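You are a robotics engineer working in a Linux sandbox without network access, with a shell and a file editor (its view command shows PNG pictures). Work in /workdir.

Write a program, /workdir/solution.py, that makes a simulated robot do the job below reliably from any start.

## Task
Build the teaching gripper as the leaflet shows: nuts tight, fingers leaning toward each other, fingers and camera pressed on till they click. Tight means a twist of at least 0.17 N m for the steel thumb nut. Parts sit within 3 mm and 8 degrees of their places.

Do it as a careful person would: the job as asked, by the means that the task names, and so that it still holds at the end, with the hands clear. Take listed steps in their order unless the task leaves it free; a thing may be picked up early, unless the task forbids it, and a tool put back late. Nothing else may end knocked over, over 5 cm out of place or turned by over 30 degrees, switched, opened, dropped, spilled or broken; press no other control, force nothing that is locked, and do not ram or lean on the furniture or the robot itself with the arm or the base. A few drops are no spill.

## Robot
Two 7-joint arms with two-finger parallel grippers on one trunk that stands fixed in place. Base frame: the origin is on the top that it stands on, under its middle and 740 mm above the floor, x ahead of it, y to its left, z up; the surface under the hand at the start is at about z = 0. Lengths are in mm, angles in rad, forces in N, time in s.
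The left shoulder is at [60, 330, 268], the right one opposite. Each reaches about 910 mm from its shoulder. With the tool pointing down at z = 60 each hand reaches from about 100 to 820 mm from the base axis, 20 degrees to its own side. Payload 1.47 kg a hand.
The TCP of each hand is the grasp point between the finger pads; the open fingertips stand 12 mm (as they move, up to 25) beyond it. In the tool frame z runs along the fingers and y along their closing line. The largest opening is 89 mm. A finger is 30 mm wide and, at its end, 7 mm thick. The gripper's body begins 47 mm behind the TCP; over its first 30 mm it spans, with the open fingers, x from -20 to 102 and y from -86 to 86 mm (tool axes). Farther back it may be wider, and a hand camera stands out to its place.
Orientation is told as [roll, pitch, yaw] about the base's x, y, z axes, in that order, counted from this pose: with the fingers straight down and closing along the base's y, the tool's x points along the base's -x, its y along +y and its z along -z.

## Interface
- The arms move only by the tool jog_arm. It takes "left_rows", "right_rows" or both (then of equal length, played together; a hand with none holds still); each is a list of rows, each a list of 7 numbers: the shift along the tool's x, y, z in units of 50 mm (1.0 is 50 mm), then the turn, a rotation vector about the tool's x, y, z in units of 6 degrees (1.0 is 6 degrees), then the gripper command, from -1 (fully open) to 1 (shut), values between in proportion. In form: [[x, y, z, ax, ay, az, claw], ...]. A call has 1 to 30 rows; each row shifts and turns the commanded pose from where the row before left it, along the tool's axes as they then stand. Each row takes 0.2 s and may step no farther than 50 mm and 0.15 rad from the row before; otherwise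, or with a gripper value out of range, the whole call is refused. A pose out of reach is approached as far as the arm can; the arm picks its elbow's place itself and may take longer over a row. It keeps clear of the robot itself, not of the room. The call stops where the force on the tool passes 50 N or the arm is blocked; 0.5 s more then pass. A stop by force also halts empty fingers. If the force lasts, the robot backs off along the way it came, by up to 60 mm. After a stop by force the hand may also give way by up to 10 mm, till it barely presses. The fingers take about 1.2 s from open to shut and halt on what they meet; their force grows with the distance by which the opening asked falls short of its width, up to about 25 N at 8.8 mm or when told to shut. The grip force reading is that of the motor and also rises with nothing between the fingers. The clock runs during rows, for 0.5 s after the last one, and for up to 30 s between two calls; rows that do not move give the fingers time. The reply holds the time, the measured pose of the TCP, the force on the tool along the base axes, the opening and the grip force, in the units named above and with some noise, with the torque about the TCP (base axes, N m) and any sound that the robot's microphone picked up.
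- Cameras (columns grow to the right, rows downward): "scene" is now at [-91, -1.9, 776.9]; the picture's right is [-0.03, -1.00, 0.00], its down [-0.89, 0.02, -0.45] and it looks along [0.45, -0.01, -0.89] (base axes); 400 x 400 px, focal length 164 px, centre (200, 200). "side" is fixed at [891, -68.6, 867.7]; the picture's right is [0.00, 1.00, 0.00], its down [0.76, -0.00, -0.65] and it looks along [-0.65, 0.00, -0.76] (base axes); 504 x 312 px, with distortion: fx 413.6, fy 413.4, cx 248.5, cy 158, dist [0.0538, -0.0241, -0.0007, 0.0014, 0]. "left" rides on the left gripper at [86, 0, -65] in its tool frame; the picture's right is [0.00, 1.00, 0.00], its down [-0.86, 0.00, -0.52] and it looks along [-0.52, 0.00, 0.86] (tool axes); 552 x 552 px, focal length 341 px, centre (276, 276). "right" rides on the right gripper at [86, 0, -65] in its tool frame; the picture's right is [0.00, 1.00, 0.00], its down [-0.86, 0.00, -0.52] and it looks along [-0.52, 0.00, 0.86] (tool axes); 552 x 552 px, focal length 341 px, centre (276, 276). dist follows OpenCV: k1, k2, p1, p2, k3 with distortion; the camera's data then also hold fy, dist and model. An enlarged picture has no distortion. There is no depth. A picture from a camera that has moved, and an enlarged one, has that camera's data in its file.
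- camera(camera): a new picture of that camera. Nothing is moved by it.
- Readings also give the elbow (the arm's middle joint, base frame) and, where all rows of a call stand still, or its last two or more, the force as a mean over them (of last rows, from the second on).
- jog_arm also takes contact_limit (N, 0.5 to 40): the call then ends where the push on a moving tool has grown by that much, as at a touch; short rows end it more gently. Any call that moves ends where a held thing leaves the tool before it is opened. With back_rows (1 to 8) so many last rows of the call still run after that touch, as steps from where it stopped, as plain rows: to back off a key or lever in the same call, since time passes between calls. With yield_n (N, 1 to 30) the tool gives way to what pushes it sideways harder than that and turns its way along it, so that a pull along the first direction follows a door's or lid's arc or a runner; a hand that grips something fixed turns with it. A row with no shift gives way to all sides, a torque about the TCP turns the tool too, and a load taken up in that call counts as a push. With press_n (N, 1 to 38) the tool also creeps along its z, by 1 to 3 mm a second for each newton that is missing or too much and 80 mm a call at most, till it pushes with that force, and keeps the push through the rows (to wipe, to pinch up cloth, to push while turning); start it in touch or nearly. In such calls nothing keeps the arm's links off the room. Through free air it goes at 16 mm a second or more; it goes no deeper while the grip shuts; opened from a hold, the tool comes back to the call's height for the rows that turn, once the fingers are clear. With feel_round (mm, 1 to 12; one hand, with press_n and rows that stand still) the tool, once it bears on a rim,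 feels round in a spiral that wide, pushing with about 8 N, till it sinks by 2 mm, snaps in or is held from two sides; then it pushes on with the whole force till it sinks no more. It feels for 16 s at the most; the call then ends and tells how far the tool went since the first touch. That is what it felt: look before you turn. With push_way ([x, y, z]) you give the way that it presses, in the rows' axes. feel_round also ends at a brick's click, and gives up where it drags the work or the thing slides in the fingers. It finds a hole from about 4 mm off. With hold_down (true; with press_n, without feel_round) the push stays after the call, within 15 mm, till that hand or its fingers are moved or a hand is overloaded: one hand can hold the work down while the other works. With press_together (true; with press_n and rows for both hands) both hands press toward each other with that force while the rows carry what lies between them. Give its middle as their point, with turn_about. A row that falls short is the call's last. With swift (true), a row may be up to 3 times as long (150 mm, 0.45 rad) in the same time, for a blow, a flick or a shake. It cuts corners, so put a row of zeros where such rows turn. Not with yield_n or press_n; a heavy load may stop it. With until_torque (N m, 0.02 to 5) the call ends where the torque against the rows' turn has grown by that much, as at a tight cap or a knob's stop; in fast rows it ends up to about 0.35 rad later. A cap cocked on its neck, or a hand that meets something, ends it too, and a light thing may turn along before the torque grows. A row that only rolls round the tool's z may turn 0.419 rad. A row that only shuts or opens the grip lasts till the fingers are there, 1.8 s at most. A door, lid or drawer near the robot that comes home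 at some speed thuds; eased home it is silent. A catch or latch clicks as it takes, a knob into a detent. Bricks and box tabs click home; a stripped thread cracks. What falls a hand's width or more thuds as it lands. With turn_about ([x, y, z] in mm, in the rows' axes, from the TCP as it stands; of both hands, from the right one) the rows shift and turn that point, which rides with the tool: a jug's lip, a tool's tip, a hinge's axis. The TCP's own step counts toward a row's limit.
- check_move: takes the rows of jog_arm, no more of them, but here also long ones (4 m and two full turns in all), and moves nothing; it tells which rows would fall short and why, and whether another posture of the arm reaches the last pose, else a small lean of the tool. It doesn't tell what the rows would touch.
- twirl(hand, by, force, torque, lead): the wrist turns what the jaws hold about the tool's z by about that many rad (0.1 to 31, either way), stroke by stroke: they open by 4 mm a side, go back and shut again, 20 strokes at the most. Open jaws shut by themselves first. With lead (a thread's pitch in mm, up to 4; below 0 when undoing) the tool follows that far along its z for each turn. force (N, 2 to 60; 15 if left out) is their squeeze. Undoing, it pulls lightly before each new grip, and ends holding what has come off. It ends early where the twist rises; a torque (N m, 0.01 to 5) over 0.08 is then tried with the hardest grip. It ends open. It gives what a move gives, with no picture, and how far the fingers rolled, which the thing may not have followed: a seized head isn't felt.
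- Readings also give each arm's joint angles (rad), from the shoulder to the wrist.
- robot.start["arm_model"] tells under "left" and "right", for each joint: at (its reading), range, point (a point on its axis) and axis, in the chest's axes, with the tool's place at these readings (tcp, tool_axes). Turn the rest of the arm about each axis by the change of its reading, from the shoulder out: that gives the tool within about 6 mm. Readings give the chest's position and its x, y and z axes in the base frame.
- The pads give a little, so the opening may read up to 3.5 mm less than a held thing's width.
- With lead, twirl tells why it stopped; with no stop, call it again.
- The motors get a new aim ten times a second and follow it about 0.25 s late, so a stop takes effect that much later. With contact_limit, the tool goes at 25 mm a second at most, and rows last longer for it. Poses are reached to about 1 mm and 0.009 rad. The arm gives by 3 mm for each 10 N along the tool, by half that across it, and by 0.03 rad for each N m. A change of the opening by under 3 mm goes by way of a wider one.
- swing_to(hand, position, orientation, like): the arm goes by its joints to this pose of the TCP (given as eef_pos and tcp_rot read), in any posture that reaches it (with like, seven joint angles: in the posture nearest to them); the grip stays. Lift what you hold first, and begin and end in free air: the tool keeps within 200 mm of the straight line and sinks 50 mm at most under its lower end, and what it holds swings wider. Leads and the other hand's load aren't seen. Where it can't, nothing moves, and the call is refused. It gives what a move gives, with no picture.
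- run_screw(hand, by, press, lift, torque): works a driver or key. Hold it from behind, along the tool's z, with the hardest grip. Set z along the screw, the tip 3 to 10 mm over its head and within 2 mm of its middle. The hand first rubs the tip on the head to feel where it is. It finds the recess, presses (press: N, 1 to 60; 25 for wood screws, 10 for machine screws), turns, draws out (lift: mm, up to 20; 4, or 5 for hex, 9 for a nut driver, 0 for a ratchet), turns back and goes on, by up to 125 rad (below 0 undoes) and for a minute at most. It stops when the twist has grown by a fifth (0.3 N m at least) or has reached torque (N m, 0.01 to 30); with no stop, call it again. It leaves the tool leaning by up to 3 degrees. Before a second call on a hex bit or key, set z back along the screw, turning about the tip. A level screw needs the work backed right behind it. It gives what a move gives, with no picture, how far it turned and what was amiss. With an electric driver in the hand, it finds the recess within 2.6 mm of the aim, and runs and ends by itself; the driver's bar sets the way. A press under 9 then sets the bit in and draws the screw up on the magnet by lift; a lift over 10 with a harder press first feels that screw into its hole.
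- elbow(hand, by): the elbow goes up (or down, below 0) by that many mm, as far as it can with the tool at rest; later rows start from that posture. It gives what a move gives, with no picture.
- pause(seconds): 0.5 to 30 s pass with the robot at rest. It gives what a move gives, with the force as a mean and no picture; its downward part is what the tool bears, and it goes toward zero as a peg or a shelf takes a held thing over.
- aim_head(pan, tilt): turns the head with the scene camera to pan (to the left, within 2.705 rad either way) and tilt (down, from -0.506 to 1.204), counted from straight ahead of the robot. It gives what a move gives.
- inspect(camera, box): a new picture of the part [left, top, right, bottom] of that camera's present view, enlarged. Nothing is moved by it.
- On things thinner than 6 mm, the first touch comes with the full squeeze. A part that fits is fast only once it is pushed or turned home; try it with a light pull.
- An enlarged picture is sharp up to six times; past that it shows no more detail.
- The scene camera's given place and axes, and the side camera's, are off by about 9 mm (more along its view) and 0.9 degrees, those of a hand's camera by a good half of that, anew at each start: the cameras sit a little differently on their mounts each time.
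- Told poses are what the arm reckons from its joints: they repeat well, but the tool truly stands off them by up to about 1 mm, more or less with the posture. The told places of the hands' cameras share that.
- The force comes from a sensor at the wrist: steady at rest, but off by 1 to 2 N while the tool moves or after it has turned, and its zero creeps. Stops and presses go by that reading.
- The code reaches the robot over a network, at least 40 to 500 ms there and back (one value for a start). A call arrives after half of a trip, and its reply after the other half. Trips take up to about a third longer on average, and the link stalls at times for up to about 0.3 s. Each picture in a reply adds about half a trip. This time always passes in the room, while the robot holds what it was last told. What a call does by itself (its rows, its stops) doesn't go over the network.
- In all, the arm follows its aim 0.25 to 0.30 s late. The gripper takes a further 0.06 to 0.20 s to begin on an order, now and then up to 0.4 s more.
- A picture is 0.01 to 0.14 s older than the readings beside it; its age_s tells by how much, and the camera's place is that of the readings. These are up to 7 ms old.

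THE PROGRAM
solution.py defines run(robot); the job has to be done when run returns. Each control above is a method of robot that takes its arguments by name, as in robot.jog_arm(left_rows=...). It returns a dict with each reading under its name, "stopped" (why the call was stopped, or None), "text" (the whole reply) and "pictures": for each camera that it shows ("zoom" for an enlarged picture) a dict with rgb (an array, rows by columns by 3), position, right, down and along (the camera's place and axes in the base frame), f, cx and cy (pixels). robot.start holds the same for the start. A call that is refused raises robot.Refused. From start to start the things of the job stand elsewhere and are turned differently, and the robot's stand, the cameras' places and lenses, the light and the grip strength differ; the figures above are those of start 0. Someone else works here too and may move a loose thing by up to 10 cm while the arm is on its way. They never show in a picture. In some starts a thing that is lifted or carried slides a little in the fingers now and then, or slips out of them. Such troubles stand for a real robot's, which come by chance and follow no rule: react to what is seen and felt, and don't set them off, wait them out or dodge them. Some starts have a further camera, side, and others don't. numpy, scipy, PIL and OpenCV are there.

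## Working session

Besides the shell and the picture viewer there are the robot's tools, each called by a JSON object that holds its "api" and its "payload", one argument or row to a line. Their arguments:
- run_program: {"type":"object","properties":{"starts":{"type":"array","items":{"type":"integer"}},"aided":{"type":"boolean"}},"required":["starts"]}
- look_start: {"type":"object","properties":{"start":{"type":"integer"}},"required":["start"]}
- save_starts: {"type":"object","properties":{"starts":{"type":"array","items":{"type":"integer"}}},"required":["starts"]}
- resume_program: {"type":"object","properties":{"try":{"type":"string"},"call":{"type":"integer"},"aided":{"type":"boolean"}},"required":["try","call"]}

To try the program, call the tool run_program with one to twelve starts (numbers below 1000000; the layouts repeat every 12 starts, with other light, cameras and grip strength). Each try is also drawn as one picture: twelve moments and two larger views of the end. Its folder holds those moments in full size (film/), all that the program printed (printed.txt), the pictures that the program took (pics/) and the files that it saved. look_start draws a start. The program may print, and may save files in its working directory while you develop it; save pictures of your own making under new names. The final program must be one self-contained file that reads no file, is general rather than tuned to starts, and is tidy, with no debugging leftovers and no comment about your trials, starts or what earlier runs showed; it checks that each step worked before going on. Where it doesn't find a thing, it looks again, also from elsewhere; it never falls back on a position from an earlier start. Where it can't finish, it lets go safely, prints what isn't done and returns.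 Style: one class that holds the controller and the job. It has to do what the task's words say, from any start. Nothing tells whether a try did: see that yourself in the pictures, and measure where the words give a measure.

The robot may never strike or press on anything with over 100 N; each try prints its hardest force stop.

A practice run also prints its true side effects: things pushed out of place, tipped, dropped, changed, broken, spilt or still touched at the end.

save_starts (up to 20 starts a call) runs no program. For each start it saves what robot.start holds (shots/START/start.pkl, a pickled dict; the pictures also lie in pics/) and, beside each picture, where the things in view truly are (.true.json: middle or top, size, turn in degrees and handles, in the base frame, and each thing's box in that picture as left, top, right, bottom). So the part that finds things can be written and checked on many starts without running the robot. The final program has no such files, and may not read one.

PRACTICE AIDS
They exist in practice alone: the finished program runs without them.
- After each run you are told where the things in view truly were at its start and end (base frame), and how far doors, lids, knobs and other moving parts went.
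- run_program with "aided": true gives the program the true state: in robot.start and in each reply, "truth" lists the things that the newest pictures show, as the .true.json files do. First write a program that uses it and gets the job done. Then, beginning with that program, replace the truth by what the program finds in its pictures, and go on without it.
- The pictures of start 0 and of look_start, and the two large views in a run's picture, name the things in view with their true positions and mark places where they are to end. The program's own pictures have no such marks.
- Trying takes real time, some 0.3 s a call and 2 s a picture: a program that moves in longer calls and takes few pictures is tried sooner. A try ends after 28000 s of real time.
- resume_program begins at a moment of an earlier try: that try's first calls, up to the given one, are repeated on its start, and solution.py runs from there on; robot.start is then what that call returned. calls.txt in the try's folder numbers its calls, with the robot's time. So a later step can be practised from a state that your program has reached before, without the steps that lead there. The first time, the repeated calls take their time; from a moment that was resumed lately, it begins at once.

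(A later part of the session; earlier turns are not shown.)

```bash
cd /workdir/dev; cat p6_job.py
```

```text
# ---------------------------------------------------------------- the job

Thing = namedtuple("Thing", "kind pose")

# A step puts a part on a support, at a seat given in the base's frame. entry is how high above the seat
# the part first meets its support, and rest how high above the seat it stops when it is lowered.
# motion is the step that the seat takes for each mm that the racks slide outward.
Step = namedtuple("Step", "name kind support seat entry rest motion", defaults=[0.0, np.zeros(6)])
RACKS = [(1, pose(y=-50), -np.eye(6)[1]), (2, pose(y=50, yaw=np.pi), np.eye(6)[1])]
STEPS = [
    Step("pinion", "pinion", "base", pose(), 12.5, motion=np.eye(6)[5] / PITCH_RADIUS),
    *[Step(f"rack {n}", "rack", "base", T, 12, motion=way) for n, T, way in RACKS],
    *[Step(f"spacer {n}", "spacer", "base", pose(x, y), 30.3) for n, (x, y) in enumerate(STUDS, 1)],
    Step("cover", "cover", "base", pose(z=13), 27),
    *[Step(f"nut {n}", "nut", "base", pose(x, y, 18), 12.3, 6.3) for n, (x, y) in enumerate(STUDS, 1)],
    *[Step(f"finger {n}", "finger", f"rack {n}", T @ pose(z=26), 14.5, motion=way) for n, T, way in RACKS],
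    *[Step(f"tip {n}", "tip", f"finger {n}", T @ pose(0, 13, 76), 18, motion=way) for n, T, way in RACKS],
    Step("camera", "camera", "base", pose(72.1), 8),
]
CLICKING = ("finger", "camera")
LONG = ("rack", "cover")    # a firm push on their ends would turn these in the jaws
SIDES = {"left": 1, "right": -1}


def camera_pose(picture):
    T = pose(*picture["position"])
    T[:3, :3] = Rotation.from_matrix(np.c_[picture["right"], picture["down"], picture["along"]]).as_matrix()
    return T


def body_of(thing):
    return SHAPES[thing.kind], thing.pose


def middle_of(thing):
    return apply(thing.pose, SHAPES[thing.kind].middle)


class Builder:
    """Controls the robot and builds the teaching gripper, with one hand at work at a time."""

    def __init__(self, robot):
        self.robot = robot
        self.state = dict(robot.start)
        chest = pose(*self.state["chest position"])
        chest[:3, :3] = np.transpose(self.state["chest axes"])
        self.arms = {hand: make_arm(self.state["arm_model"][hand], chest) for hand in SIDES}
        self.mounts = {hand: inverse(self.told(hand)) @ camera_pose(self.state["pictures"][hand]) for hand in SIDES}
        self.mounts["scene"] = np.eye(4)
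        self.lenses = dict(self.state["pictures"])
        self.hand = "left"
        self.aim = self.told()
        self.claws = dict.fromkeys(SIDES, -1.0)
        self.furniture = [(POLE, pose())] + [(COLUMN, pose(*arm.points[0, :2])) for arm in self.arms.values()]
        self.bases = {}     # the base's pose as each arm reckons it
        self.built = {}     # the steps whose parts are in their seats, by name
        self.slide = 0.0    # how far the racks stand outward of their places
        self.loose = []
        self.fallen = {}    # the kinds of part that may no longer stand upright, and where one of them fell
        self.put_at = np.zeros(3)
        self.heard = ""
        self.width = 0.0    # the held part's width between the jaws
        self.held = None    # the part in the working hand, in that hand's frame

    # ------------------------------------------------------------ what is where

    def told(self, hand=None):
        hand = hand or self.hand
        roll, pitch, yaw = self.state[f"{hand}_tcp_rot"]
        return pose(*self.state[f"{hand}_eef_pos"], yaw, pitch, roll)

    def opening(self):
        return self.state[f"{self.hand}_opening"]

    def joints(self):
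        return np.array(self.state[f"{self.hand}_joint angles"])

    def assembly(self):
        if not self.bases:
            return {}
        parts = {name: Thing(step.kind, self.seat(step)) for name, step in self.built.items()}
        return {"base": Thing("base", self.bases[self.hand]), **parts}

    def bodies(self, but=None):
        """All that stands about, but for one loose thing or one named part of the assembly."""
        things = [thing for name, thing in self.assembly().items() if name != but]
        return self.furniture + [body_of(thing) for thing in things + self.loose if thing is not but]

    def own_bodies(self):
        T = self.told()
        return hand_bodies(T, self.opening()) + ([(SHAPES[self.held.kind], T @ self.held.pose)] if self.held else [])

    def seat(self, step, slide=None):
        return self.bases[self.hand] @ nudged(step.seat, step.motion * (self.slide if slide is None else slide))

    # ------------------------------------------------------------ moving

    def call(self, control, **arguments):
        reply = getattr(self.robot, control)(**arguments)
        self.state.update(reply)
        self.heard += str(reply.get("heard", ""))
        return reply

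    def play(self, rows, control="jog_arm", **options):
        rows = [[*map(float, row), self.claws[self.hand]] for row in rows]
        return self.call(control, **{f"{self.hand}_rows": rows}, **options)

    def rows_through(self, goals, step=np.inf, turn=np.inf):
        rows, T = [], self.aim
        for goal in goals:
            move = difference(goal, T)
            count = int(max(np.linalg.norm(move[:3]) / step, np.linalg.norm(move[3:]) / turn)) + 1
            for _ in range(count):
                axes = (T @ DOWN)[:3, :3]
                rows.append(np.r_[move[:3] @ axes / 50, move[3:] @ axes / (6 * DEG)] / count)
                T = nudged(T, move / count)
        return rows

    def reaches(self, *goals):
        return f"{self.hand} hand would fall short" not in self.play(self.rows_through(goals), "check_move")

    def jog(self, *goals, step=20.0, **options):
        """Moves the hand in straight lines through the goals; tells whether nothing stopped it."""
        rows = self.rows_through([*goals, goals[-1]], step, 0.145)
        for first in range(0, len(rows), 30):
            if self.play(rows[first:first + 30], **options)["stopped"]:
                self.aim = self.told()
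                return False
        self.aim = goals[-1]
        return True

    def settle(self, goal):
        """Brings the hand close to the goal, anew from above, since the joints do not follow very small steps."""
        self.jog(goal, step=5, contact_limit=10)
        for _ in range(3):
            error = difference(goal, self.told())
            if np.linalg.norm(error[:2]) < 0.35 or np.linalg.norm(error[:3]) > 4:
                break
            aim = nudged(self.aim, error * [0.7, 0.7, 0, 0, 0, 0.7])
            self.jog(raised(aim, 4), aim, step=4)

    def set_opening(self, opening):
        self.claws[self.hand] = float(np.clip(1 - 2 * opening / WIDEST, -1, 1))
        return self.play(np.zeros((3, 6)))

    def room_along(self, path, points):
        """The least room that the hand and its load leave at these poses."""
        rooms = []
        for T in path:
            near = points[points[:, 2] > T[2, 3] - 150]
            rooms.append(hand_clearance(T, self.opening(), near))
            if self.held:
                load = SHAPES[self.held.kind], T @ self.held.pose
                rooms += [lowest(*load), distance([load], near)]
        return min(rooms)

    def way_up(self, T, posture, height, margin, points):
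        """A pose in a clear line from T, at this height and this far from the robot, and its posture."""
        arm, rise = self.arms[self.hand], max(height - T[2, 3], 0)
        ahead, inward = np.eye(2)[0], unit(arm.points[0, :2] - T[:2, 3])
        for shift in (0 * ahead, 30 * ahead, 60 * ahead, 100 * ahead, 50 * inward, 120 * inward):
            line = [pose(*shift * share, rise * share) @ T for share in np.linspace(0, 1, 8)]
            q = best_posture(arm, line[-1], posture)[0]
            if (q is not None and body_room(arm, q)[0] > margin
                    and self.room_along(line, points) >= min(5, self.room_along([T], points) - 1)):
                return line[-1], q
        return None, None

    def route(self, goal, posture, floor, margin):
        """The lowest clear way, straight in the joints, from above the hand to above the goal; or None."""
        arm, points = self.arms[self.hand], skin_of(self.bodies())
        floor = max(floor, min(self.aim[2, 3], goal[2, 3]))
        for height in np.arange(floor, max(floor + 1, 420), 20):
            start, first = self.way_up(self.aim, self.joints(), height, margin, points)
            end, last = self.way_up(goal, posture, height, margin, points)
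            if start is not None and end is not None:
                path = hand_poses(arm, np.linspace(first, last, min(3 + int(14 * np.abs(last - first).max()), 27)))
                if self.room_along(path, points) > 14:
                    return path
        return None

    def swing(self, goal, posture):
        try:
            reply = self.call("swing_to", hand=self.hand, position=goal[:3, 3].tolist(), like=posture.tolist(),
                              orientation=Rotation.from_matrix(goal[:3, :3]).as_euler("xyz").tolist())
        except self.robot.Refused:
            return False
        self.aim = self.told() if reply["stopped"] else goal
        return not reply["stopped"]

    def is_at(self, goal, within=4.0):
        return np.linalg.norm(difference(goal, self.told()) * np.repeat([1, 60], 3)) < within

    def travel(self, goal, toward=None):
        """Takes the hand over all obstacles to the goal, in a posture that suits the pose it goes toward next."""
        arm, toward = self.arms[self.hand], goal if toward is None else toward
        posture, self.aim = best_posture(arm, toward)[0], self.told()
        far = np.linalg.norm(goal[:2, 3] - self.aim[:2, 3]) > 70
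        for floor, margin, by_swing in ((125 * far, 15, False), (200, 45, False), (340, 45, True)):
            path = None if posture is None else self.route(goal, posture, floor, margin)
            if path is not None and by_swing:
                swung = self.reaches(path[0]) and self.jog(path[0]) and self.swing(path[-1], posture)
                path = path[-1:] if swung else None
            if path is not None and self.reaches(*path, goal, toward):
                descent = [nudged(goal, difference(path[-1], goal) * share ** 2) for share in np.linspace(1, 0, 6)]
                self.jog(path[0], *path, *descent, step=35)
                self.aim = self.told()
                if self.is_at(goal, 8):
                    self.raise_elbow()
                    return True
                break
        if not self.lost_load():
            arm.barred.append(toward)
        return False

    def raise_elbow(self):
        """Brings back an elbow that has drifted down to one side."""
        arm = self.arms[self.hand]
        posture = best_posture(arm, self.aim)[0]
        if posture is not None:
            now, wanted = joint_motions(arm.axes, arm.points, [self.joints(), posture])[:, 3] @ np.r_[arm.points[3], 1]
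            if wanted[2] - now[2] > 15:
                self.call("elbow", hand=self.hand, by=float(wanted[2] - now[2]))
                self.aim = self.told()

    def park(self):
        shoulder, side = self.arms[self.hand].points[0], SIDES[self.hand]
        rest = pose(shoulder[0] + 110, shoulder[1] + 380 * side, 330, 130 * DEG * side)
        return np.linalg.norm(rest[:3, 3] - self.aim[:3, 3]) < 20 or self.travel(rest)

    def use(self, hand):
        if hand != self.hand:
            self.park()
            self.hand = hand
            self.aim = self.told()

    # ------------------------------------------------------------ looking

    def look(self, camera=None, at=None, size=0.0):
        """A view from the head's or the working hand's camera: all of it, or a field of this size about a point."""
        camera = camera or self.hand
        lens = self.lenses[camera]
        T = (camera_pose(lens) if camera == "scene" else self.told()) @ self.mounts[camera]
        hand = [] if camera == "scene" else self.own_bodies()
        if at is None:
            return make_view(self.robot.camera(camera=camera)["pictures"][camera], T, hand)
        local, side = apply(inverse(T), at), len(lens["rgb"])
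        width = int(np.clip(size * lens["f"] / local[2], side / 6, side))
        corner = np.array([lens["cx"], lens["cy"]]) + lens["f"] * local[:2] / local[2] - width / 2
        left, top = (int(value) for value in np.clip(corner, 0, side - width))
        reply = self.robot.inspect(camera=camera, box=[left, top, left + width, top + width])
        return make_view(reply["pictures"]["zoom"], T, hand)

    def looking_at(self, point, reach, yaw, pitch):
        """The hand's pose that has the point this far before its camera, clear above the jaws in the picture."""
        T = pose(yaw=yaw, pitch=pitch)
        T[:3, 3] = point - apply(T @ self.mounts[self.hand], reach * unit(np.array([0, -0.18, 1])))
        return T

    def find_base(self):
        """The head camera's view that shows the base, and the base's fit in it."""
        for x, y in ((450, 30), (300, 0), (350, 250), (350, -250)):
            view = self.look("scene", np.array([x, y, 50]), 780)
            poses = [pose(x - 60, y, PLATE_HEIGHT, a * DEG) for a in range(-180, 180, 4)]
            fit = best_fit("base", view, poses, 110, [20, 20, 20, 0.005, 0.005, 0.1])
            if fit.score > 0.6:
                return view, fit
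        return None, None

    def find_leaflet(self, view):
        poses = [pose(x, y, 0, a * DEG) for a in range(-24, 25, 3) for x in range(400, 601, 66)
                 for y in range(-240, 241, 80)]
        rough = best_fit("leaflet", view, poses, 30, [30, 30, 2, 0.001, 0.005, 0.1]).pose
        fits = [fit_pose(SHAPES["leaflet"], rough @ pose(x, yaw=a * DEG), [view], [30, 30, 2, 0.001, 0.005, 0.1], 3)
                for x in (-12, -6, 0, 6) for a in (-1, 0, 1)]
        return max(fits, key=lambda fit: fit.score)

    def calibrate(self):
        """Measures the working hand's camera mount and the base's pose; gives the views used, or None."""
        hand, sightings, shots = self.hand, [], []
        rough = pose(*self.bases[hand][:2, 3], PLATE_HEIGHT, yaw_of(self.bases[hand]))
        solve = functools.partial(fit_mount, sightings, self.mounts[hand], [6, 0.012], rough, [50, 50, 1, 0.002, 0.002, 1])
        for yaw, pitch in ((200, 21), (110, 0), (20, 21), (65, 30), (155, 10), (245, 10)):
            if len(shots) == 3:
                break
            if not self.travel(self.looking_at(self.bases[hand][:3, 3], 240, SIDES[hand] * yaw * DEG, pitch * DEG)):
                continue
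            view = self.look()
            poses = [self.bases[hand] @ pose(z=z, yaw=a * DEG) for a in range(-4, 5, 2) for z in range(-12, 13, 6)]
            fit = best_fit("base", view, poses, 70, [10, 10, 10, 0.03, 0.03, 0.05])
            if fit.score > 0.62:
                sightings.append(sighting(self.told(), view, fit, [0.2, 0.0015], True))
                shots.append((self.told(), view))
                self.mounts[hand], self.bases[hand] = solve()
< truncated lines 295-480 >
....face(thing, 200 + radius_of(SHAPES[thing.kind]), plan.pick if plan else None):
            self.arms[self.hand].barred.extend([plan.pick] if plan else [])
            return None
        wide, was = self.look(), middle_of(thing)
        self.review(wide, thing)
        found = self.nearest(step.kind, was, 40)
        thing = self.examine(found or thing) if step.kind in self.fallen else found
        if thing is None:
            if self.missing(step.kind) > 0:
                self.search(step.kind, was)
            return None
        plan, direct = self.plan(thing, step, [self.hand])
        if plan is None or not self.pick(thing, plan, wide):
            return None
        if direct:
            return plan
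        self.set_down(plan.place @ inverse(plan.pick) @ thing.pose)
        return None

    def urgency(self, thing):
        """What lies on the assembly is taken first, and then what has most room round it."""
        return lowest(*body_of(thing)) + distance([body_of(thing)], skin_of(self.bodies(but=thing)))

    def pick(self, thing, plan, wide):
        shape, bodies, grasp = SHAPES[thing.kind], self.bodies(but=thing), plan.grasp
        in_hand = inverse(plan.pick) @ thing.pose
        back = pose(z=max(55, apply(in_hand, shape.corners)[:, 2].max() + 45))
        if abs(self.opening() - grasp.opening) > 1:
            self.set_opening(grasp.opening)
        if not self.travel(plan.pick @ back, plan.pick):
            return False
        close = self.look(at=middle_of(thing), size=2 * radius_of(shape) + 50)
        check = fit_pose(shape, thing.pose, [close], RESTING, 2, bodies)
        if check.seen > 0.4 and check.score < PARTS[thing.kind].close_score - 0.06:
            return False
        stance = fit_pose(shape, thing.pose, [close, wide], RESTING, 1, bodies).pose
        if not PARTS[thing.kind].symmetry:
            stance = stance @ pose(yaw=yaw_of(inverse(stance) @ thing.pose))
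        goal = stance @ inverse(in_hand)
        if self.jog(goal @ pose(z=back[2, 3] - 15)):
            self.jog(goal, step=5, contact_limit=8)
        if not self.is_at(goal, 3):
            self.arms[self.hand].barred.append(goal)
            self.jog(goal @ back)
            return False
        self.set_opening(0)
        x, _, z = (inverse(self.told()) @ stance - in_hand)[:3, 3]
        self.held, self.width = Thing(thing.kind, pose(x, 0, z) @ in_hand), grasp.width
        if self.lost_load() or self.opening() > grasp.width + 3:
            self.let_go()
            return False
        self.loose = self.others(thing)
        if thing.kind == "cover" and abs(stance[2, 3] - 16) < 3 and tilt_of(stance) < 0.03:
            self.furniture.append((SHAPES["stand"], stance))
        shift, lift = way_out((shape, stance), goal, grasp.width, skin_of(bodies, stance[:3, 3], 130))
        free = pose(*(shift + 2 * UP)) @ goal
        if not shift.any() or self.jog(raised(goal, 2), free, step=5):
            self.jog(free, pose(*lift) @ free, step=12)
        return self.still_holds()

    def lost_load(self):
        return self.held is not None and self.opening() < self.width - 4

    def still_holds(self):
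        """Tells whether the part is still between the jaws, and looks for it at once if it is not."""
        self.play(np.zeros((2, 6)))
        if not self.lost_load():
            return True
        kind, (x, y, _) = self.held.kind, self.told()[:3, 3]
        self.let_go()
        self.fallen[kind] = x, y, 25
        self.search(kind)
        return False

    def let_go(self):
        self.held = None
        self.set_opening(max(self.opening(), self.width + 8))
        self.jog(self.aim @ pose(z=75), step=15)

    def set_down(self, stance):
        """Puts the held part on the table in about this pose."""
        goal = stance @ inverse(self.held.pose)
        arrived = self.travel(raised(goal, 40), goal)
        if not self.still_holds():
            return
        self.measure_held()
        goal = stance @ inverse(self.held.pose)
        if arrived and self.fits_at(goal):
            self.jog(raised(goal, 15))
        *hand, part = [lowest(*body) for body in [(HAND_CAMERA, self.told()), *self.own_bodies()]]
        self.jog(raised(self.aim, -min(part + 4, min(hand) - 0.5)), step=2, contact_limit=3)
        self.loose.append(Thing(self.held.kind, self.told() @ self.held.pose))
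        self.put_at = middle_of(self.loose[-1])
        self.fallen.setdefault(self.held.kind)
        self.let_go()

    def put_back(self):
        """Puts the held part at a free spot, upright if the hand can."""
        (kind, in_hand), arm, bodies = self.held, self.arms[self.hand], self.bodies()
        spot = self.free_spot(Thing(kind, self.aim @ in_hand), self.hand)
        best_hold = hold_finder(arm, kind, handy_poses(arm, kind, spot, laid_at(kind, pose()), bodies), bodies)
        hold = best_hold(Grasp(inverse(in_hand), self.width, self.width + 8, 0), 15)[1]
        self.set_down(raised(laid_at(kind, self.aim @ in_hand, spot), 9) if hold is None else hold @ in_hand)

    def fits_at(self, goal):
        return hand_clearance(goal, self.width, skin_of(self.bodies())) > -1 and self.reaches(goal)

    # ------------------------------------------------------------ fitting parts

    def measure_held(self):
        """Measures how the part sits in the jaws, in a frame that has their faces and the vertical as its plane."""
        (kind, expected), T = self.held, self.told()
        shape, level = SHAPES[kind], pose(pitch=np.arctan2(-T[2, 0], T[2, 2]))
        view = self.look(at=apply(T @ expected, shape.middle), size=2 * radius_of(shape) + 24)
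        view = view._replace(camera=level @ self.mounts[self.hand], hand=hand_bodies(level, self.opening()))
        fit = held_fit(kind, level @ expected, apply(level, pinch_point(shape, expected, self.width)), view)
        self.held = Thing(kind, inverse(level) @ fit.pose)

    def sight(self, step, view=None, height=0.0):
        """The fit of a step's part in its seat. Of a part that moves with the racks, it tells how far they slid."""
        shape, others = SHAPES[step.kind], self.bodies(but=step.name)
        view = view or self.look(at=apply(self.seat(step), shape.middle), size=2 * radius_of(shape) + 60)
        slides = range(-18, 19, 3) if step.motion[1] else (-2.6, 0, 2.6) if step.motion.any() else (0,)
        fit = max((fit_pose(shape, raised(self.seat(step, slide), height), [view], [1, 1.5, 0.5, 0.004, 0.004, 0.05],
                            1.5, others) for slide in slides), key=evidence)
        if fit.score < PARTS[step.kind].close_score or fit.count < 25:
            return None
        if step.motion.any():
            off = difference(inverse(self.bases[self.hand]) @ fit.pose, step.seat)
            self.slide = off @ step.motion / (step.motion @ step.motion)
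        return fit

    def measure_seat(self, step):
        """The pose of the step's seat as the working hand sees it from where it stands."""
        on_base = step.support == "base"
        view = self.look(at=self.seat(step)[:3, 3], size=max(110, 3 * radius_of(SHAPES[step.kind])) if on_base else 80)
        if step.motion.any() and self.built:
            self.sight(self.built.get(step.support) or list(self.built.values())[-1], view)
        support = self.assembly()[step.support]
        spread = [0.5, 0.5, 0.5, 0.002, 0.002, 0.002] if on_base else [0.8, 1, 0.4, 0.005, 0.005, 0.01]
        fit = fit_pose(*body_of(support), [view], spread, 1.5, self.bodies(but=step.support))
        return fit.pose @ inverse(support.pose) @ self.seat(step) if fit.score > 0.3 else self.seat(step)

    def place(self, step, plan):
        """Brings the held part over its seat, lines it up by sight, fits it and sees that it stays there."""
        turn = min(symmetries(step.kind), key=lambda S: np.linalg.norm(
            difference(self.seat(step) @ S @ inverse(self.held.pose), plan.place)[3:]))
        above = raised(plan.place, step.entry + (34 if step.kind == "rack" else 22))
        for _ in range(4 * self.travel(above, plan.place)):
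            if not self.still_holds():
                return False
            seat = self.measure_seat(step)
            self.measure_held()
            goal = seat @ turn @ inverse(self.held.pose)
            if not self.fits_at(raised(goal, step.rest)):
                break
            self.settle(raised(goal, step.entry + 3))
            if self.insert(step, goal):
                self.release(step, goal)
                return self.confirm(step, step.rest)
            self.jog(raised(self.aim, above[2, 3] - self.aim[2, 3]), step=5)
        if self.still_holds():
            self.put_back()
        return False

    def insert(self, step, goal):
        """Lowers the held part into its seat, feeling round where it bears on a rim; tells whether it is home."""
        def home():
            return self.told()[2, 3] - goal[2, 3] < step.rest + 2.2

        self.heard, seat, long = "", goal @ self.held.pose, step.kind in LONG
        self.jog(raised(self.aim, -step.entry - 7), step=1 if long else 2, contact_limit=3 if long else 5)
        for _ in range(2):
            if not home() and not self.lost_load():
                self.feel_round(gently=long)
        if step.kind in CLICKING:
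            for force in (10, 18, 28):
                if "snap" not in self.heard and not self.lost_load():
                    self.jog(raised(self.aim, -force / 2), step=1, contact_limit=force)
            return "snap" in self.heard
        if self.lost_load() or not home():
            return False
        if long:
            self.measure_held()
        return not long or tilt_of(inverse(seat) @ self.told() @ self.held.pose) < 3 * DEG

    def feel_round(self, gently):
        """Moves the held part about under a downward push, so that it slips in beside a rim."""
        down = (-UP @ (self.aim @ DOWN)[:3, :3]).tolist()
        if gently:
            t = np.linspace(0, 1, 31)[1:, None]
            sways = np.sin(2 * np.pi * t * [3, 2, 0, 0, 0, 1.5]) * [1, 0.6, 0, 0, 0, 0.6 * DEG]
            path = [nudged(self.aim, sway) for sway in sways * np.minimum(2.6 * t + 0.6, 10 * (1 - t))]
            self.play(self.rows_through(path), press_n=3, push_way=down)
        else:
            self.play(np.zeros((5, 6)), press_n=10, feel_round=3, push_way=down)
        self.aim = self.told()

    def release(self, step, goal):
        """Lets go of a seated part, after sliding it back to its place if it moves with the racks."""
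        way = self.bases[self.hand][:3, :3] @ step.motion[:3]
        off = self.slide + (self.told() - goal)[:3, 3] @ way
        if way.any() and abs(off) > 0.9:
            self.jog(pose(*(0.3 * UP - off * way)) @ self.aim, step=2, contact_limit=12)
        self.let_go()

    def confirm(self, step, height):
        """Checks by sight, from several sides if need be, that a step's part stands this high above its seat."""
        thing, views = Thing(step.kind, raised(self.seat(step), height)), []
        self.built.pop(step.name, None)
        while len(views) < 3 and (not views or self.face(thing, 200, unlike=views)):
            views.append(self.look(at=middle_of(thing), size=2 * radius_of(SHAPES[step.kind]) + 60))
            if self.sight(step, views[-1], height):
                self.built[step.name] = step
                return True
        self.fallen[step.kind] = middle_of(thing)
        self.search(step.kind)
        return False

    def reach_round(self, T, opening):
        """Lowers the open jaws round a built part, to this pose."""
        self.set_opening(opening)
        if self.travel(raised(T, 45), T):
            self.settle(raised(T, 25))
            self.jog(raised(self.aim, -25), step=4, contact_limit=6)
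        return self.is_at(T, 3)

    def tighten(self, step):
        """Screws down the nut that stands on its stud; tells whether it is down and took the torque."""
        arm, width, height = self.arms[self.hand], GRIPS["nut"][0].width, step.rest
        for torque in (0.25, 0.22, 0.2):
            middle = apply(self.seat(step), [0, 0, height + 5 + fingertip(width)])
            grip = min((pose(*middle, yaw * DEG) for yaw in range(0, 360, 30)), key=lambda T: twirling_cost(arm, T))
            stopped, rolled = not self.reach_round(grip, width + 11), 0.0
            for _ in range(4):
                if not stopped:
                    reply = self.call("twirl", hand=self.hand, by=31, torque=torque, lead=THREAD_LEAD)
                    stopped, rolled = reply["stopped"], rolled + reply.get("fingers rolled", 0.0)
            self.aim = self.told()
            self.let_go()
            if "torque asked for" in str(stopped):
                return self.confirm(step, 0)
            arm.barred.append(grip)
            height = max(height - THREAD_LEAD * rolled / (2 * np.pi), 0)
        return False

    def centre_fingers(self):
        """Checks that both fingers stand at their places, and moves them there by closing the jaws on a tip."""
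        off = []
        for step in [step for step in STEPS if step.kind == "tip"] * 3:
            grips = [self.seat(step, 0) @ pose(z=10 + fingertip(17), yaw=yaw) for yaw in (0, np.pi)]
            grip = min(grips, key=lambda T: best_posture(self.arms[self.hand], T)[1]
                       - hand_clearance(T, 40, skin_of(self.furniture)))
            seen = self.travel(raised(grip, 70), grip) and self.sight(step)
            off.append(abs(self.slide) if seen else np.inf)
            if len(off) > 1 and max(off[-2:]) < 1.3:
                break
            if seen and off[-1] >= 1.3 and len(off) < 5:
                if self.reach_round(grip, 27 + 2 * off[-1]):
                    self.set_opening(15)
                self.width = 17
                self.let_go()
        return max(off[-2:]) < 2.5

    def do_step(self, step):
        for arm in self.arms.values():
            arm.barred.clear()
        for attempt in range(14):
            if not any(thing.kind == step.kind for thing in self.loose) and not self.search(step.kind):
                if step.kind in self.fallen:
                    break
                self.fallen[step.kind] = None
                continue
            plan = self.fetch(step, attempt // 4)
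            if plan and self.place(step, plan):
                return step.kind != "nut" or self.tighten(step)
        return False

    def build(self):
        """Does the steps in their order, as far as they succeed; gives the names of what is not done."""
        steps = list(STEPS)
        if self.prepare():
            while steps and self.do_step(steps[0]):
                steps.pop(0)
        undone = [step.name for step in steps] or ([] if self.centre_fingers() else ["centring the fingers"])
        self.park()
        return undone


def run(robot):
    undone = Builder(robot).build()
    print("Not done: " + ", ".join(undone) if undone else "The gripper is built.")
```

```bash
cd /workdir/dev; sed -n 294,482p p6_job.py
```

```text
                self.mounts[hand], self.bases[hand] = solve()
        if len(shots) < 2:
            return None
        for T, view in shots:
            view = view._replace(camera=T @ self.mounts[hand], hand=view.hand[1:])
            fit = fit_pose(jaws_shape(round(self.opening(), 1)), T, [view], [1, 1, 1.5, 0.003, 0.003, 0.003], 1.5)
            if fit.score > 0.5:
                sightings.append(sighting(T, view, fit, [0.1, 0.003], False))
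        self.mounts[hand], self.bases[hand] = solve()
        return [view._replace(camera=T @ self.mounts[hand]) for T, view in shots]

    def prepare(self):
        """Clears the head's view, finds the base and the leaflet, measures the cameras and finds the parts."""
        self.use("right")
        self.park()
        self.call("aim_head", pan=0.0, tilt=1.1)
        self.lenses["scene"] = self.robot.camera(camera="scene")["pictures"]["scene"]
        view, fit = self.find_base()
        if fit is None:
            return False
        self.bases = dict.fromkeys(SIDES, pose(*fit.pose[:2, 3], PLATE_HEIGHT, yaw_of(fit.pose)))
        self.furniture.append((SHAPES["easel"], self.find_leaflet(view).pose))
        shots = []
        for hand in ("right", "left"):
            self.use(hand)
            taken = self.calibrate()
            if taken is None:
                return False
            shots += taken
            if hand == "right":
                self.mounts["scene"] = fit_mount([sighting(view.camera, view, fit, [1, 0.002], True)], np.eye(4),
                                                 [12, 0.016], self.bases[hand], np.repeat([0.1, 0.001], 3))[0]
                view = view._replace(camera=view.camera @ self.mounts["scene"])
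                self.furniture[-1] = SHAPES["easel"], self.find_leaflet(view).pose
                self.survey()
        for view in shots[::2]:
            self.review(view)
        return True

    def survey(self):
        """Looks over the whole table with the head camera."""
        self.park()
        for x, y in itertools.product((190, 430), (260, 0, -260)):
            self.review(self.look("scene", np.array([x, y, 0]), 380))

    def review(self, view, doubted=None):
        """Brings the loose things up to date with a view: moves, drops and adds them.

        A doubted thing has to be found afresh.
        """
        fixed = self.furniture + [body_of(thing) for thing in self.assembly().values()]
        shoulders = [(SHOULDER, pose(*arm.points[0, :2])) for arm in self.arms.values()]
        kept, eye = [], view.camera[:3, 3]
        for thing in self.others(doubted):
            fit = fit_pose(*body_of(thing), [view], RESTING, 3, self.bodies(but=thing))
            plain = (fit.seen > 0.7 and unit(eye - middle_of(thing))[2] > STEEP
                     and share_hidden(body_of(thing), eye, shoulders) < 0.1)
            if not plain:
                kept.append(thing)
            elif convincing(thing.kind, fit):
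                kept.append(Thing(thing.kind, fit.pose))
        self.loose = kept
        stances = {kind: all_stances(kind) if kind in self.fallen and self.missing(kind) > 0 else upright_stances(kind)
                   for kind in {step.kind for step in STEPS if step.name not in self.built}}
        for kind, fit in find_parts(view, stances, fixed + list(map(body_of, kept))):
            self.note(Thing(kind, fit.pose))

    def note(self, thing):
        """Adds a loose thing, in place of any that it overlaps."""
        points = skin_of([body_of(thing)])
        self.loose = [other for other in self.loose if distance([body_of(other)], points) > -3
                      and np.linalg.norm(middle_of(other) - middle_of(thing)) > 7] + [thing]

    def others(self, thing):
        return [other for other in self.loose if other is not thing]

    def missing(self, kind):
        """How many parts of this kind are neither built in nor known to lie about."""
        return (sum(step.kind == kind and step.name not in self.built for step in STEPS)
                - sum(thing.kind == kind for thing in self.loose))

    def nearest(self, kind, point, reach=np.inf):
        things = [thing for thing in self.loose if thing.kind == kind and np.linalg.norm(middle_of(thing) - point) < reach]
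        return min(things, key=lambda thing: np.linalg.norm(middle_of(thing) - point), default=None)

    def face(self, thing, reach, toward=None, unlike=()):
        """Takes the hand's camera to where it sees a thing well, from another side than the given views."""
        arm, bodies, middle = self.arms[self.hand], self.bodies(but=thing), middle_of(thing)
        points = skin_of(bodies, middle, 300)
        wanted, yaw = (self.joints(), 0) if toward is None else (best_posture(arm, toward)[0], yaw_of(toward))
        if wanted is None:
            return False
        poses = [self.looking_at(middle, reach, yaw + turn * DEG, pitch * DEG)
                 for turn in range(0, 360, 30) for pitch in (-35, -20, -8, 5, 20)]
        if toward is not None and thing.kind not in LONG:
            poses += [toward @ pose(z=z) for z in (130, 90)]
        options = []
        for T in poses:
            eye, (q, cost) = apply(T, self.mounts[self.hand][:3, 3]), best_posture(arm, T)
            if q is not None and hand_clearance(T, self.opening(), points) > 15:
                alike = max((unit(view.camera[:3, 3] - middle) @ unit(eye - middle) for view in unlike), default=0)
                cost += 15 * share_hidden(body_of(thing), eye, bodies) + 8 * max(alike, 0.4) ** 2
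                cost += 20 * max(STEEP + 0.15 - unit(eye - middle)[2], 0)
                options.append((cost + 0.5 * np.abs(q - wanted).max() + 1.2 * tilt_of(T), T))
        return any(self.travel(T) for _, T in sorted(options, key=lambda option: option[0])[:8:2])

    def look_about(self, kind, point):
        """Looks round a point from three sides for one more part of this kind, however it lies there."""
        missing, views = self.missing(kind), []
        while len(views) < 3 and self.face(Thing("spacer", pose(*point)), 290, unlike=views):
            self.review(self.look())
            if self.missing(kind) < missing:
                return True
            views.append(self.look(at=point, size=260 + 2 * radius_of(SHAPES[kind])))
        if len(views) < 2 or kind not in self.fallen:
            return False
        fits = find_tumbled(kind, views, self.furniture, self.bodies()[len(self.furniture):], point)
        return any(self.examine(Thing(kind, fit.pose)) for fit in fits[:2])

    def examine(self, thing):
        """Measures from three sides how a fallen thing lies; gives it anew, or None if it is not there."""
        shape, views = SHAPES[thing.kind], []
        self.note(thing)
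        while len(views) < 3 and self.face(thing, 170 + radius_of(shape), unlike=views):
            views.append(self.look(at=middle_of(thing), size=2 * radius_of(shape) + 40))
        self.loose = self.others(thing)
        fit = any_way_up(*thing, views, self.bodies()) if views else None
        if fit is None or fit.score < PARTS[thing.kind].score - 0.06 or fit.seen < 0.4:
            return None
        self.note(Thing(thing.kind, fit.pose))
        return self.loose[-1]

    def search(self, kind, near=None):
        """Looks for a missing part where it was last, from the head, and then at one place after another."""
        missing = self.missing(kind)
        if any(self.look_about(kind, point) for point in (near, self.fallen.get(kind)) if point is not None):
            return True
        self.survey()
        x, y = self.bases[self.hand][:2, 3]
        for hand, side in SIDES.items():
            for point in ((x + 40, y + 50 * side, 70), (190, 350 * side, 0), (210, 140 * side, 0),
                          (430, 270 * side, 0), (330, 490 * side, 0)):
                if self.missing(kind) < missing:
                    return True
                self.use(hand)
                self.look_about(kind, point)
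        return self.missing(kind) < missing

    # ------------------------------------------------------------ taking parts

    def free_spot(self, thing, hand):
        """The nearest place on the table with room all round for this thing and the hand."""
        points = thinned(skin_of(self.bodies(but=thing))[:, :2], 8)
        spots = np.array(list(itertools.product(range(150, 481, 15), range(-480, 481, 15))), float)
        reach = np.linalg.norm(spots - self.arms[hand].points[0, :2], axis=1)
        spots = spots[(reach > 290) & (reach < 560)]
        room = np.array([np.linalg.norm(points - spot, axis=1).min() for spot in spots])
        shortage = np.maximum(radius_of(SHAPES[thing.kind]) + 55 - room, 0)
        return spots[(np.linalg.norm(spots - middle_of(thing)[:2], axis=1) + 12 * shortage).argmin()]

    def plan(self, thing, step, hands):
        """How to take a thing to its seat, or first to a free spot; and whether it goes to its seat.

        At the free spot it is stood up, or tipped part of the way up, or only laid down so that it can be.
        """
        bodies, arms = self.bodies(but=thing), {hand: self.arms[hand] for hand in hands}
        plan = direct = plan_move(arms, *thing, [self.seat(step)], bodies, 14)
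        limit, up = plan.cost if plan else 24, (thing.pose @ symmetries(thing.kind))[:, 2, 2].max()
        detours = [(4.5, [laid_at(thing.kind, pose())]), (8, [T for T in ways_to_lie(thing.kind) if T[2, 2] > up + 0.3])]
        if np.linalg.norm(middle_of(thing) - self.put_at) > 30:
            detours.append((9 - 4 * up, [T for T in ways_to_lie(thing.kind) if abs(T[2, 2] - up) <= 0.3]))
        for (extra, stances), (hand, arm) in itertools.product(detours, arms.items()):
            if stances and limit > extra + 2:
                spot = self.free_spot(thing, hand)
                goals = [T for stance in stances for T in handy_poses(arm, thing.kind, spot, stance, bodies)]
                detour = plan_move({hand: arm}, *thing, goals, bodies, limit - extra)
                if detour:
                    plan, limit = detour, detour.cost + extra
        return plan, plan is direct

    def fetch(self, step, attempt):
        """Picks up a part for this step; gives the plan by which it is held, or None if it must be tried again."""
        things = sorted((thing for thing in self.loose if thing.kind == step.kind), key=self.urgency, reverse=True)
        thing = things[attempt % len(things)]
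        plan, _ = self.plan(thing, step, SIDES)
        self.use(plan.hand if plan else "left" if middle_of(thing)[1] > 0 else "right")
        if not self.face(thing, 200 + radius_of(SHAPES[thing.kind]), plan.pick if plan else None):
            self.arms[self.hand].barred.extend([plan.pick] if plan else [])
            return None
```

```bash
cd /workdir/dev; cat p4_arm.py p5_plan.py
```

```text
# ---------------------------------------------------------------- the arms' kinematics

# barred lists the poses of the hand that the arm turned out not to reach.
Arm = namedtuple("Arm", "axes points tool limits barred")


def joint_motions(axes, points, angles):
    """For rows of joint angles, the rigid motion of each link: an array of rows x joints x 4 x 4."""
    angles = np.atleast_2d(angles)
    motion, out = np.tile(np.eye(4), (len(angles), 1, 1)), []
    for axis, point, angle in zip(axes, points, angles.T):
        turn = np.tile(np.eye(4), (len(angles), 1, 1))
        turn[:, :3, :3] = Rotation.from_rotvec(angle[:, None] * axis).as_matrix()
        turn[:, :3, 3] = point - turn[:, :3, :3] @ point
        motion = motion @ turn
        out.append(motion)
    return np.stack(out, 1)


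def make_arm(model, chest):
    """The arm with all joints at zero, in the base frame."""
    axes, points = unit(np.array(model["axis"])) @ chest[:3, :3].T, apply(chest, model["point"])
    tool = pose(*model["tcp"])
    tool[:3, :3] = Rotation.from_matrix(np.array(model["tool_axes"]).T).as_matrix()
    back = joint_motions(axes, points, -np.array(model["at"]))[0]
    return Arm(np.einsum("nij,nj->ni", back[:, :3, :3], axes), np.array([apply(*both) for both in zip(back, points)]),
               back[6] @ chest @ tool, np.array(model["range"]), [])


def angle_about(axis, a, b):
    return np.arctan2((np.cross(a, b) * axis).sum(-1), (a * b).sum(-1))


def postures(arm, tool, margin=0.1):
    """All joint angles, in steps of the last joint, that put the tool at this pose."""
    def frames(first, second):
        third = unit(np.cross(first, second))
        return np.stack([first, np.cross(third, first), third], -1)

    shoulder, wrist = arm.points[0], np.r_[arm.points[4], 1]
    q = np.zeros((2 * 119, 7))
    q[:, 6] = np.tile(np.linspace(*(arm.limits[6] + [margin, -margin]), 119), 2)
    last = tool @ inverse(arm.tool) @ joint_motions(arm.axes[6:], arm.points[6:], -q[:, 6:])[:, 0]
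    span, hinge = (last @ wrist)[:, :3] - shoulder, last[:, :3, :3] @ arm.axes[5]
    bends = np.linspace(3.3, 0.42, 200)
    spans = (joint_motions(arm.axes[3:4], arm.points[3:4], bends[:, None])[:, 0] @ wrist)[:, :3] - shoulder
    q[:, 3] = np.interp(np.linalg.norm(span, axis=1), np.linalg.norm(spans, axis=1), bends)
    bent = joint_motions(arm.axes[3:4], arm.points[3:4], q[:, 3:4])[:, 0]
    span0, forearm0, span = unit((bent @ wrist)[:, :3] - shoulder), bent[:, :3, :3] @ arm.axes[4], unit(span)
    aside = unit(np.cross(hinge, span))
    ahead = np.cross(aside, hinge)
    cosine = (forearm0 * span0).sum(1) / (ahead * span).sum(1)
    sine = np.sqrt(np.maximum(1 - cosine ** 2, 0)) * np.repeat([1, -1], 119)
    forearm = ahead * cosine[:, None] + aside * sine[:, None]
    upper = frames(span, forearm) @ frames(span0, forearm0).transpose(0, 2, 1)
    valid = (np.abs(cosine) < 1) & (q[:, 3] > 0.55)
    out = []
    for side in (1, -1):
        second = side * unit(np.cross(arm.axes[0], upper @ arm.axes[2]))
        q[:, 0] = angle_about(arm.axes[0], arm.axes[1], second)
        q[:, 1] = angle_about(second, arm.axes[2], upper @ arm.axes[2])
        q[:, 2] = angle_about(upper @ arm.axes[2], second, upper @ arm.axes[1])
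        q[:, 4] = angle_about(forearm, upper @ arm.axes[5], hinge)
        q[:, 5] = angle_about(hinge, forearm * np.sign(arm.axes[4] @ arm.axes[6]), last[:, :3, :3] @ arm.axes[6])
        out.append(q[valid & (joint_room(arm, q) > margin - 1e-9).all(1)])
    return np.vstack(out)


def body_room(arm, q):
    """For each posture, how far the wrist and forearm keep from their shoulder, the head's pole and the other arm."""
    motions = joint_motions(arm.axes, arm.points, q)
    elbow, wrist = ((motions[:, 3] @ np.r_[arm.points[i], 1])[:, :3] for i in (3, 4))
    palm, flange = ((motions[:, 6] @ arm.tool @ [0, 0, z, 1])[:, :3] for z in (-120, -235))
    balls = np.array([palm, flange, wrist, 0.7 * wrist + 0.3 * elbow, 0.4 * wrist + 0.6 * elbow])
    other = balls - arm.points[0] * [1, -1, 1]
    other[..., 2] = np.minimum(other[..., 2], 0)
    rooms = [np.linalg.norm(balls[1:] - arm.points[0], axis=2) - 124, np.linalg.norm(balls[1:, :, :2], axis=2) - 87,
             np.linalg.norm(other, axis=2) - 200]
    return np.vstack(rooms).min(0)


def column_room(arm, T, opening):
    """How much nearer the robot would let the fingertips, links and camera come to the foot of either arm."""
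    jaws = [[0, side * (opening / 2 + out), z] for out, z in ((4, -25), (31, 60)) for side in (1, -1)]
    x, y, z = apply(T, jaws + [[-78, 0, 65]]).T
    return (np.hypot(x - arm.points[0, 0], abs(y) - abs(arm.points[0, 1])) - np.minimum(78 + 0.75 * z, 98)).min()


def joint_room(arm, q):
    """How far the joints are from their ends; the elbow's fold is left to body_room."""
    return np.minimum(q - arm.limits[:, 0], arm.limits[:, 1] + np.eye(7)[3] - q)


def posture_costs(arm, q):
    """How awkward each posture is: twisted out of the arm's plane, near a joint's end or stretched."""
    return (0.7 * q[:, 2] ** 2 + 0.4 * q[:, 4] ** 2 + 0.08 * q[:, 0] ** 2 + 0.03 * q[:, 6] ** 2
            + 8 * (np.maximum(0.5 - joint_room(arm, q), 0) ** 2).sum(1) + 3 * np.maximum(1.6 - q[:, 3], 0) ** 2)


def best_posture(arm, T, near=None):
    """The easiest posture for a pose of the hand, or the one nearest to given angles, and its cost."""
    q = postures(arm, T @ DOWN)
    room = body_room(arm, q) if len(q) else np.zeros(0)
    q, room = q[room > 0], room[room > 0]
    if not len(q):
        return None, np.inf
    costs = posture_costs(arm, q)
    best = (costs if near is None else ((q - near) ** 2).sum(1)).argmin()
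    return q[best], costs[best] + max(1.5 - room[best] / 40, 0) ** 2 + sum(likeness(T, other) for other in arm.barred)


def likeness(A, B):
    """How alike two poses of the hand are in the wrist's place, in the hand's place and in its turn."""
    wrist, hand = apply(A, 300 * UP) - apply(B, 300 * UP), difference(A, B) / np.repeat([70, 1], 3)
    return 2.5 * np.exp(-wrist @ wrist / 60 ** 2) + 1.5 * np.exp(-hand @ hand)


def reaching_cost(arm, T):
    """How awkward it is to reach a pose and, with a leaning hand, to draw back from it."""
    poses = [T, raised(T @ pose(z=75), 50)] if tilt_of(T) > 25 * DEG else [T]
    return max(best_posture(arm, each)[1] for each in poses)


def twirling_cost(arm, T):
    """How badly a pose suits strokes of the last joint."""
    q, cost = best_posture(arm, T)
    return cost if q is None else cost + (q[6] - 0.4) ** 2


def hand_poses(arm, q):
    return joint_motions(arm.axes, arm.points, q)[:, 6] @ arm.tool @ DOWN


# ---------------------------------------------------------------- planning grasps

# A grip is a pair of opposite faces: the turns of the hand that close on them, their distance,
# their middle, their half width and half height, and how much worse than the best grip it is.
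Grip = namedtuple("Grip", "turns width middle half cost")
Grasp = namedtuple("Grasp", "pose width opening cost")
Plan = namedtuple("Plan", "cost hand grasp pick place")

ALONG_X = [pose(yaw=np.pi / 2), pose(yaw=-np.pi / 2)]
ALONG_Y = [pose(), pose(yaw=np.pi)]
ALONG_Z = [pose(roll=np.pi / 2), pose(roll=-np.pi / 2)]
GRIPS = {
    "pinion": [Grip(ALONG_Y[:1], 39.2, (0, 0, 6), (4.5, 4.5), 0)],
    "rack": [Grip(ALONG_Y, 16, (0, 0, 17), (8, 8), 0), Grip(ALONG_X, 16, (0, 0, 20), (8, 5), 0.6),
             Grip(ALONG_X, 18.9, (-24.55, 45, 6), (10, 4), 3)],
    "spacer": [Grip(ALONG_Y[:1], 16, (0, 0, 6.5), (1.5, 6.5), 0)],
    "cover": [Grip(ALONG_X[:1], 80, (0, 0, 2.5), (14, 2.5), 0)],
    "nut": [Grip(ALONG_Y[:1], 24.4, (0, 0, 10), (2, 5.5), 0)],
    "finger": [Grip(ALONG_X, 22, (0, 0, 12), (11, 7), 0), Grip(ALONG_X, 20, (0, 7, 36), (7, 12), 0.8),
               Grip(ALONG_Y, 24, (0, 0, 10), (10, 9), 1), Grip(ALONG_Z, 68, (0, 10, 34), (6, 3), 1)],
    "tip": [Grip(ALONG_Y[:1], 17, (0, 0, 14), (10, 9), 0), Grip(ALONG_X[:1], 23, (0, 0, 14), (8, 9), 0.2)],
    "camera": [Grip(ALONG_X[:1], 24, (0, 0, 12), (14, 9), 0), Grip(ALONG_Y[:1], 42, (0, 0, 12), (11, 9), 0.2)],
}


def skin_of(bodies, around=None, reach=0.0):
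    points = np.vstack([apply(T, shape.skin) for shape, T in bodies])
    return points if around is None else points[np.linalg.norm(points[:, :2] - around[:2], axis=1) < reach + points[:, 2]]


def hand_clearance(T, opening, points):
    """The room that the hand leaves to the table and the points; its coarser parts need more."""
    jaws, links = hand_bodies(T, opening)
    room = min(26, 2 * lowest(*jaws) - 2, lowest(*links) - 4, lowest(HAND_CAMERA, T) - 4)
    for body, margin in ((jaws, 0), (links, 2), ((HAND_CAMERA, T), 4)):
        if room > -1:
            room = min(room, distance([body], points, max(room, 0) + margin) - margin)
    return room


@functools.lru_cache(maxsize=None)
def grasps_of(kind):
    """The ways to hold a part, best first, as poses of the hand in the part's frame."""
    grasps = []
    for grip in GRIPS[kind]:
        face = np.array(list(itertools.product(np.linspace(-1, 1, 7), [0], np.linspace(-1, 1, 9))))
        face *= grip.half[0], 0, grip.half[1]
        for pitch, aside, depth in itertools.product(np.r_[-180:180:15, -22, 22], (0, 4, -4, 8, -8, 12, -12),
                                                     (1, 2.4, 4, 7, 10)):
            T = pose(pitch=pitch * DEG) @ pose(aside, 0, -depth)
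            x, _, z = apply(inverse(T), face).T
            share = ((np.abs(x) < 14.1) & (z > 1.9)).mean()
            cost = grip.cost + 3 * (1 - share) ** 2 + 0.06 * abs(aside) + 0.03 * (10 - depth)
            grasps += [Grasp(pose(*grip.middle) @ turn @ T @ pose(z=fingertip(grip.width)), grip.width,
                             min(grip.width + slack, WIDEST), cost + extra)
                       for turn in grip.turns for slack, extra in ((10, 0), (5, 0.7)) if share > 0.3]
    return sorted(grasps, key=lambda grasp: grasp.cost)


def hold_finder(arm, kind, poses, bodies):
    """A function that gives the cheapest way for the arm to hold a part at one of the poses with a given grasp."""
    stances = np.vstack([T @ symmetries(kind) for T in poses])
    points, awkward = skin_of(bodies, stances[0, :3, 3], 110), {}

    def best_hold(grasp, limit):
        holds, best = stances @ grasp.pose, (np.inf, None)
        key = grasp.pose[:3, :3].tobytes()
        if key not in awkward:
            fitting = np.flatnonzero((holds[:, 2, 2] > np.cos(70 * DEG)) & (np.abs(holds[:, 2, 1]) < 0.85))
            awkward[key] = sorted(
                (1.5 * tilt_of(holds[i]) + 4 * abs(holds[i, 2, 1]) + reaching_cost(arm, holds[i])
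                 + 2 * share_hidden((SHAPES[kind], stances[i]), apply(holds[i], [-86, 0, 100]), bodies), i)
                for i in fitting)
        for cost, i in awkward[key]:
            if cost >= limit:
                break
            room = min(hand_clearance(holds[i], grasp.opening, points), column_room(arm, holds[i], grasp.opening))
            cost += 0.2 * max(5 - room, 0) ** 2 + 0.02 * max(15 - room, 0)
            if room > 0.6 and cost < limit and distance(hand_bodies(holds[i], grasp.width)[:1], points) > 0.6:
                limit, best = cost - 0.1, (cost, holds[i])
        return best

    return best_hold


def plan_move(arms, kind, start, goals, bodies, limit):
    """The cheapest way for one of the arms to take a part from its pose to one of the goals, or None."""
    finders = {hand: [hold_finder(arm, kind, poses, bodies) for poses in ([start], goals)] for hand, arm in arms.items()}
    plan = None
    for grasp, (hand, (at_start, at_goal)) in itertools.product(grasps_of(kind), finders.items()):
        cost = grasp.cost + np.linalg.norm(start[:2, 3] - arms[hand].points[0, :2]) / 400
        pick_cost, pick = at_start(grasp, limit - cost)
        if pick is None:
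            continue
        place_cost, place = at_goal(grasp, limit - cost - pick_cost)
        if place is not None and distance(hand_bodies(grasp.pose, grasp.width + 3), SHAPES[kind].skin) > 0:
            plan = Plan(cost + pick_cost + place_cost, hand, grasp, pick, place)
            limit = plan.cost - 0.3
    return plan


def handy_poses(arm, kind, spot, stance, bodies):
    """The poses, just over a spot, from which to put a part down: if it lies, with room to lean over its ends."""
    poses = [pose(*spot, 9, a * DEG) @ stance for a in range(0, 360, 45)]
    if stance[2, 2] > 0.99:
        return poses[:1 + int(PARTS[kind].symmetry / (46 * DEG))]
    points = skin_of(bodies)

    def leaning_cost(way):
        lean = pose(*spot, 40, np.arctan2(way[1], way[0]), 55 * DEG)
        return reaching_cost(arm, lean) + 0.2 * max(15 - hand_clearance(lean, 35, points), 0)

    return sorted(poses, key=lambda T: leaning_cost(T[:3, 2]) + 0.5 * min(leaning_cost(-T[:3, 2]), 5))[:2]


def pinch_point(shape, T, width):
    """The middle of the patch where the pads touch a part that has this pose in the hand."""
    points = apply(T, shape.skin)
    between = points[(np.abs(points[:, 0]) < 15) & (np.abs(points[:, 2] + fingertip(width) - 18) < 20)]
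    return between[np.abs(between[:, 1]) > np.abs(between[:, 1]).max() - 1].mean(0) if len(between) else points.mean(0)


def way_out(body, T, width, points):
    """The level shift that frees a grasped part from under or beside other things, and the lift that follows it."""
    shape, stance = body
    lift = 60 * (T[:3, 2] if lowest(*body) < 25 and tilt_of(T) < 35 * DEG else UP)

    def room(shift):
        slide = [pose(*(shift * share + 2 * UP)) for share in (0.3, 0.6, 1)]
        rise = [pose(*(shift + 2 * UP + lift * share)) for share in np.linspace(0, 1, 13)]
        return min([distance([(shape, step @ stance)], points) for step in rise]
                   + [distance([(shape, step @ stance)], points) + 2 for step in slide]
                   + [hand_clearance(step @ T, width, points) + 2 for step in slide + rise[::3]])

    best = np.zeros(3)
    for length in (4, 8, 14, 22, 35) if lowest(*body) < 25 else ():
        if room(best) > 2.5:
            break
        best = max([best, *circle(length, 0, count=12)], key=room)
    return best, lift
```

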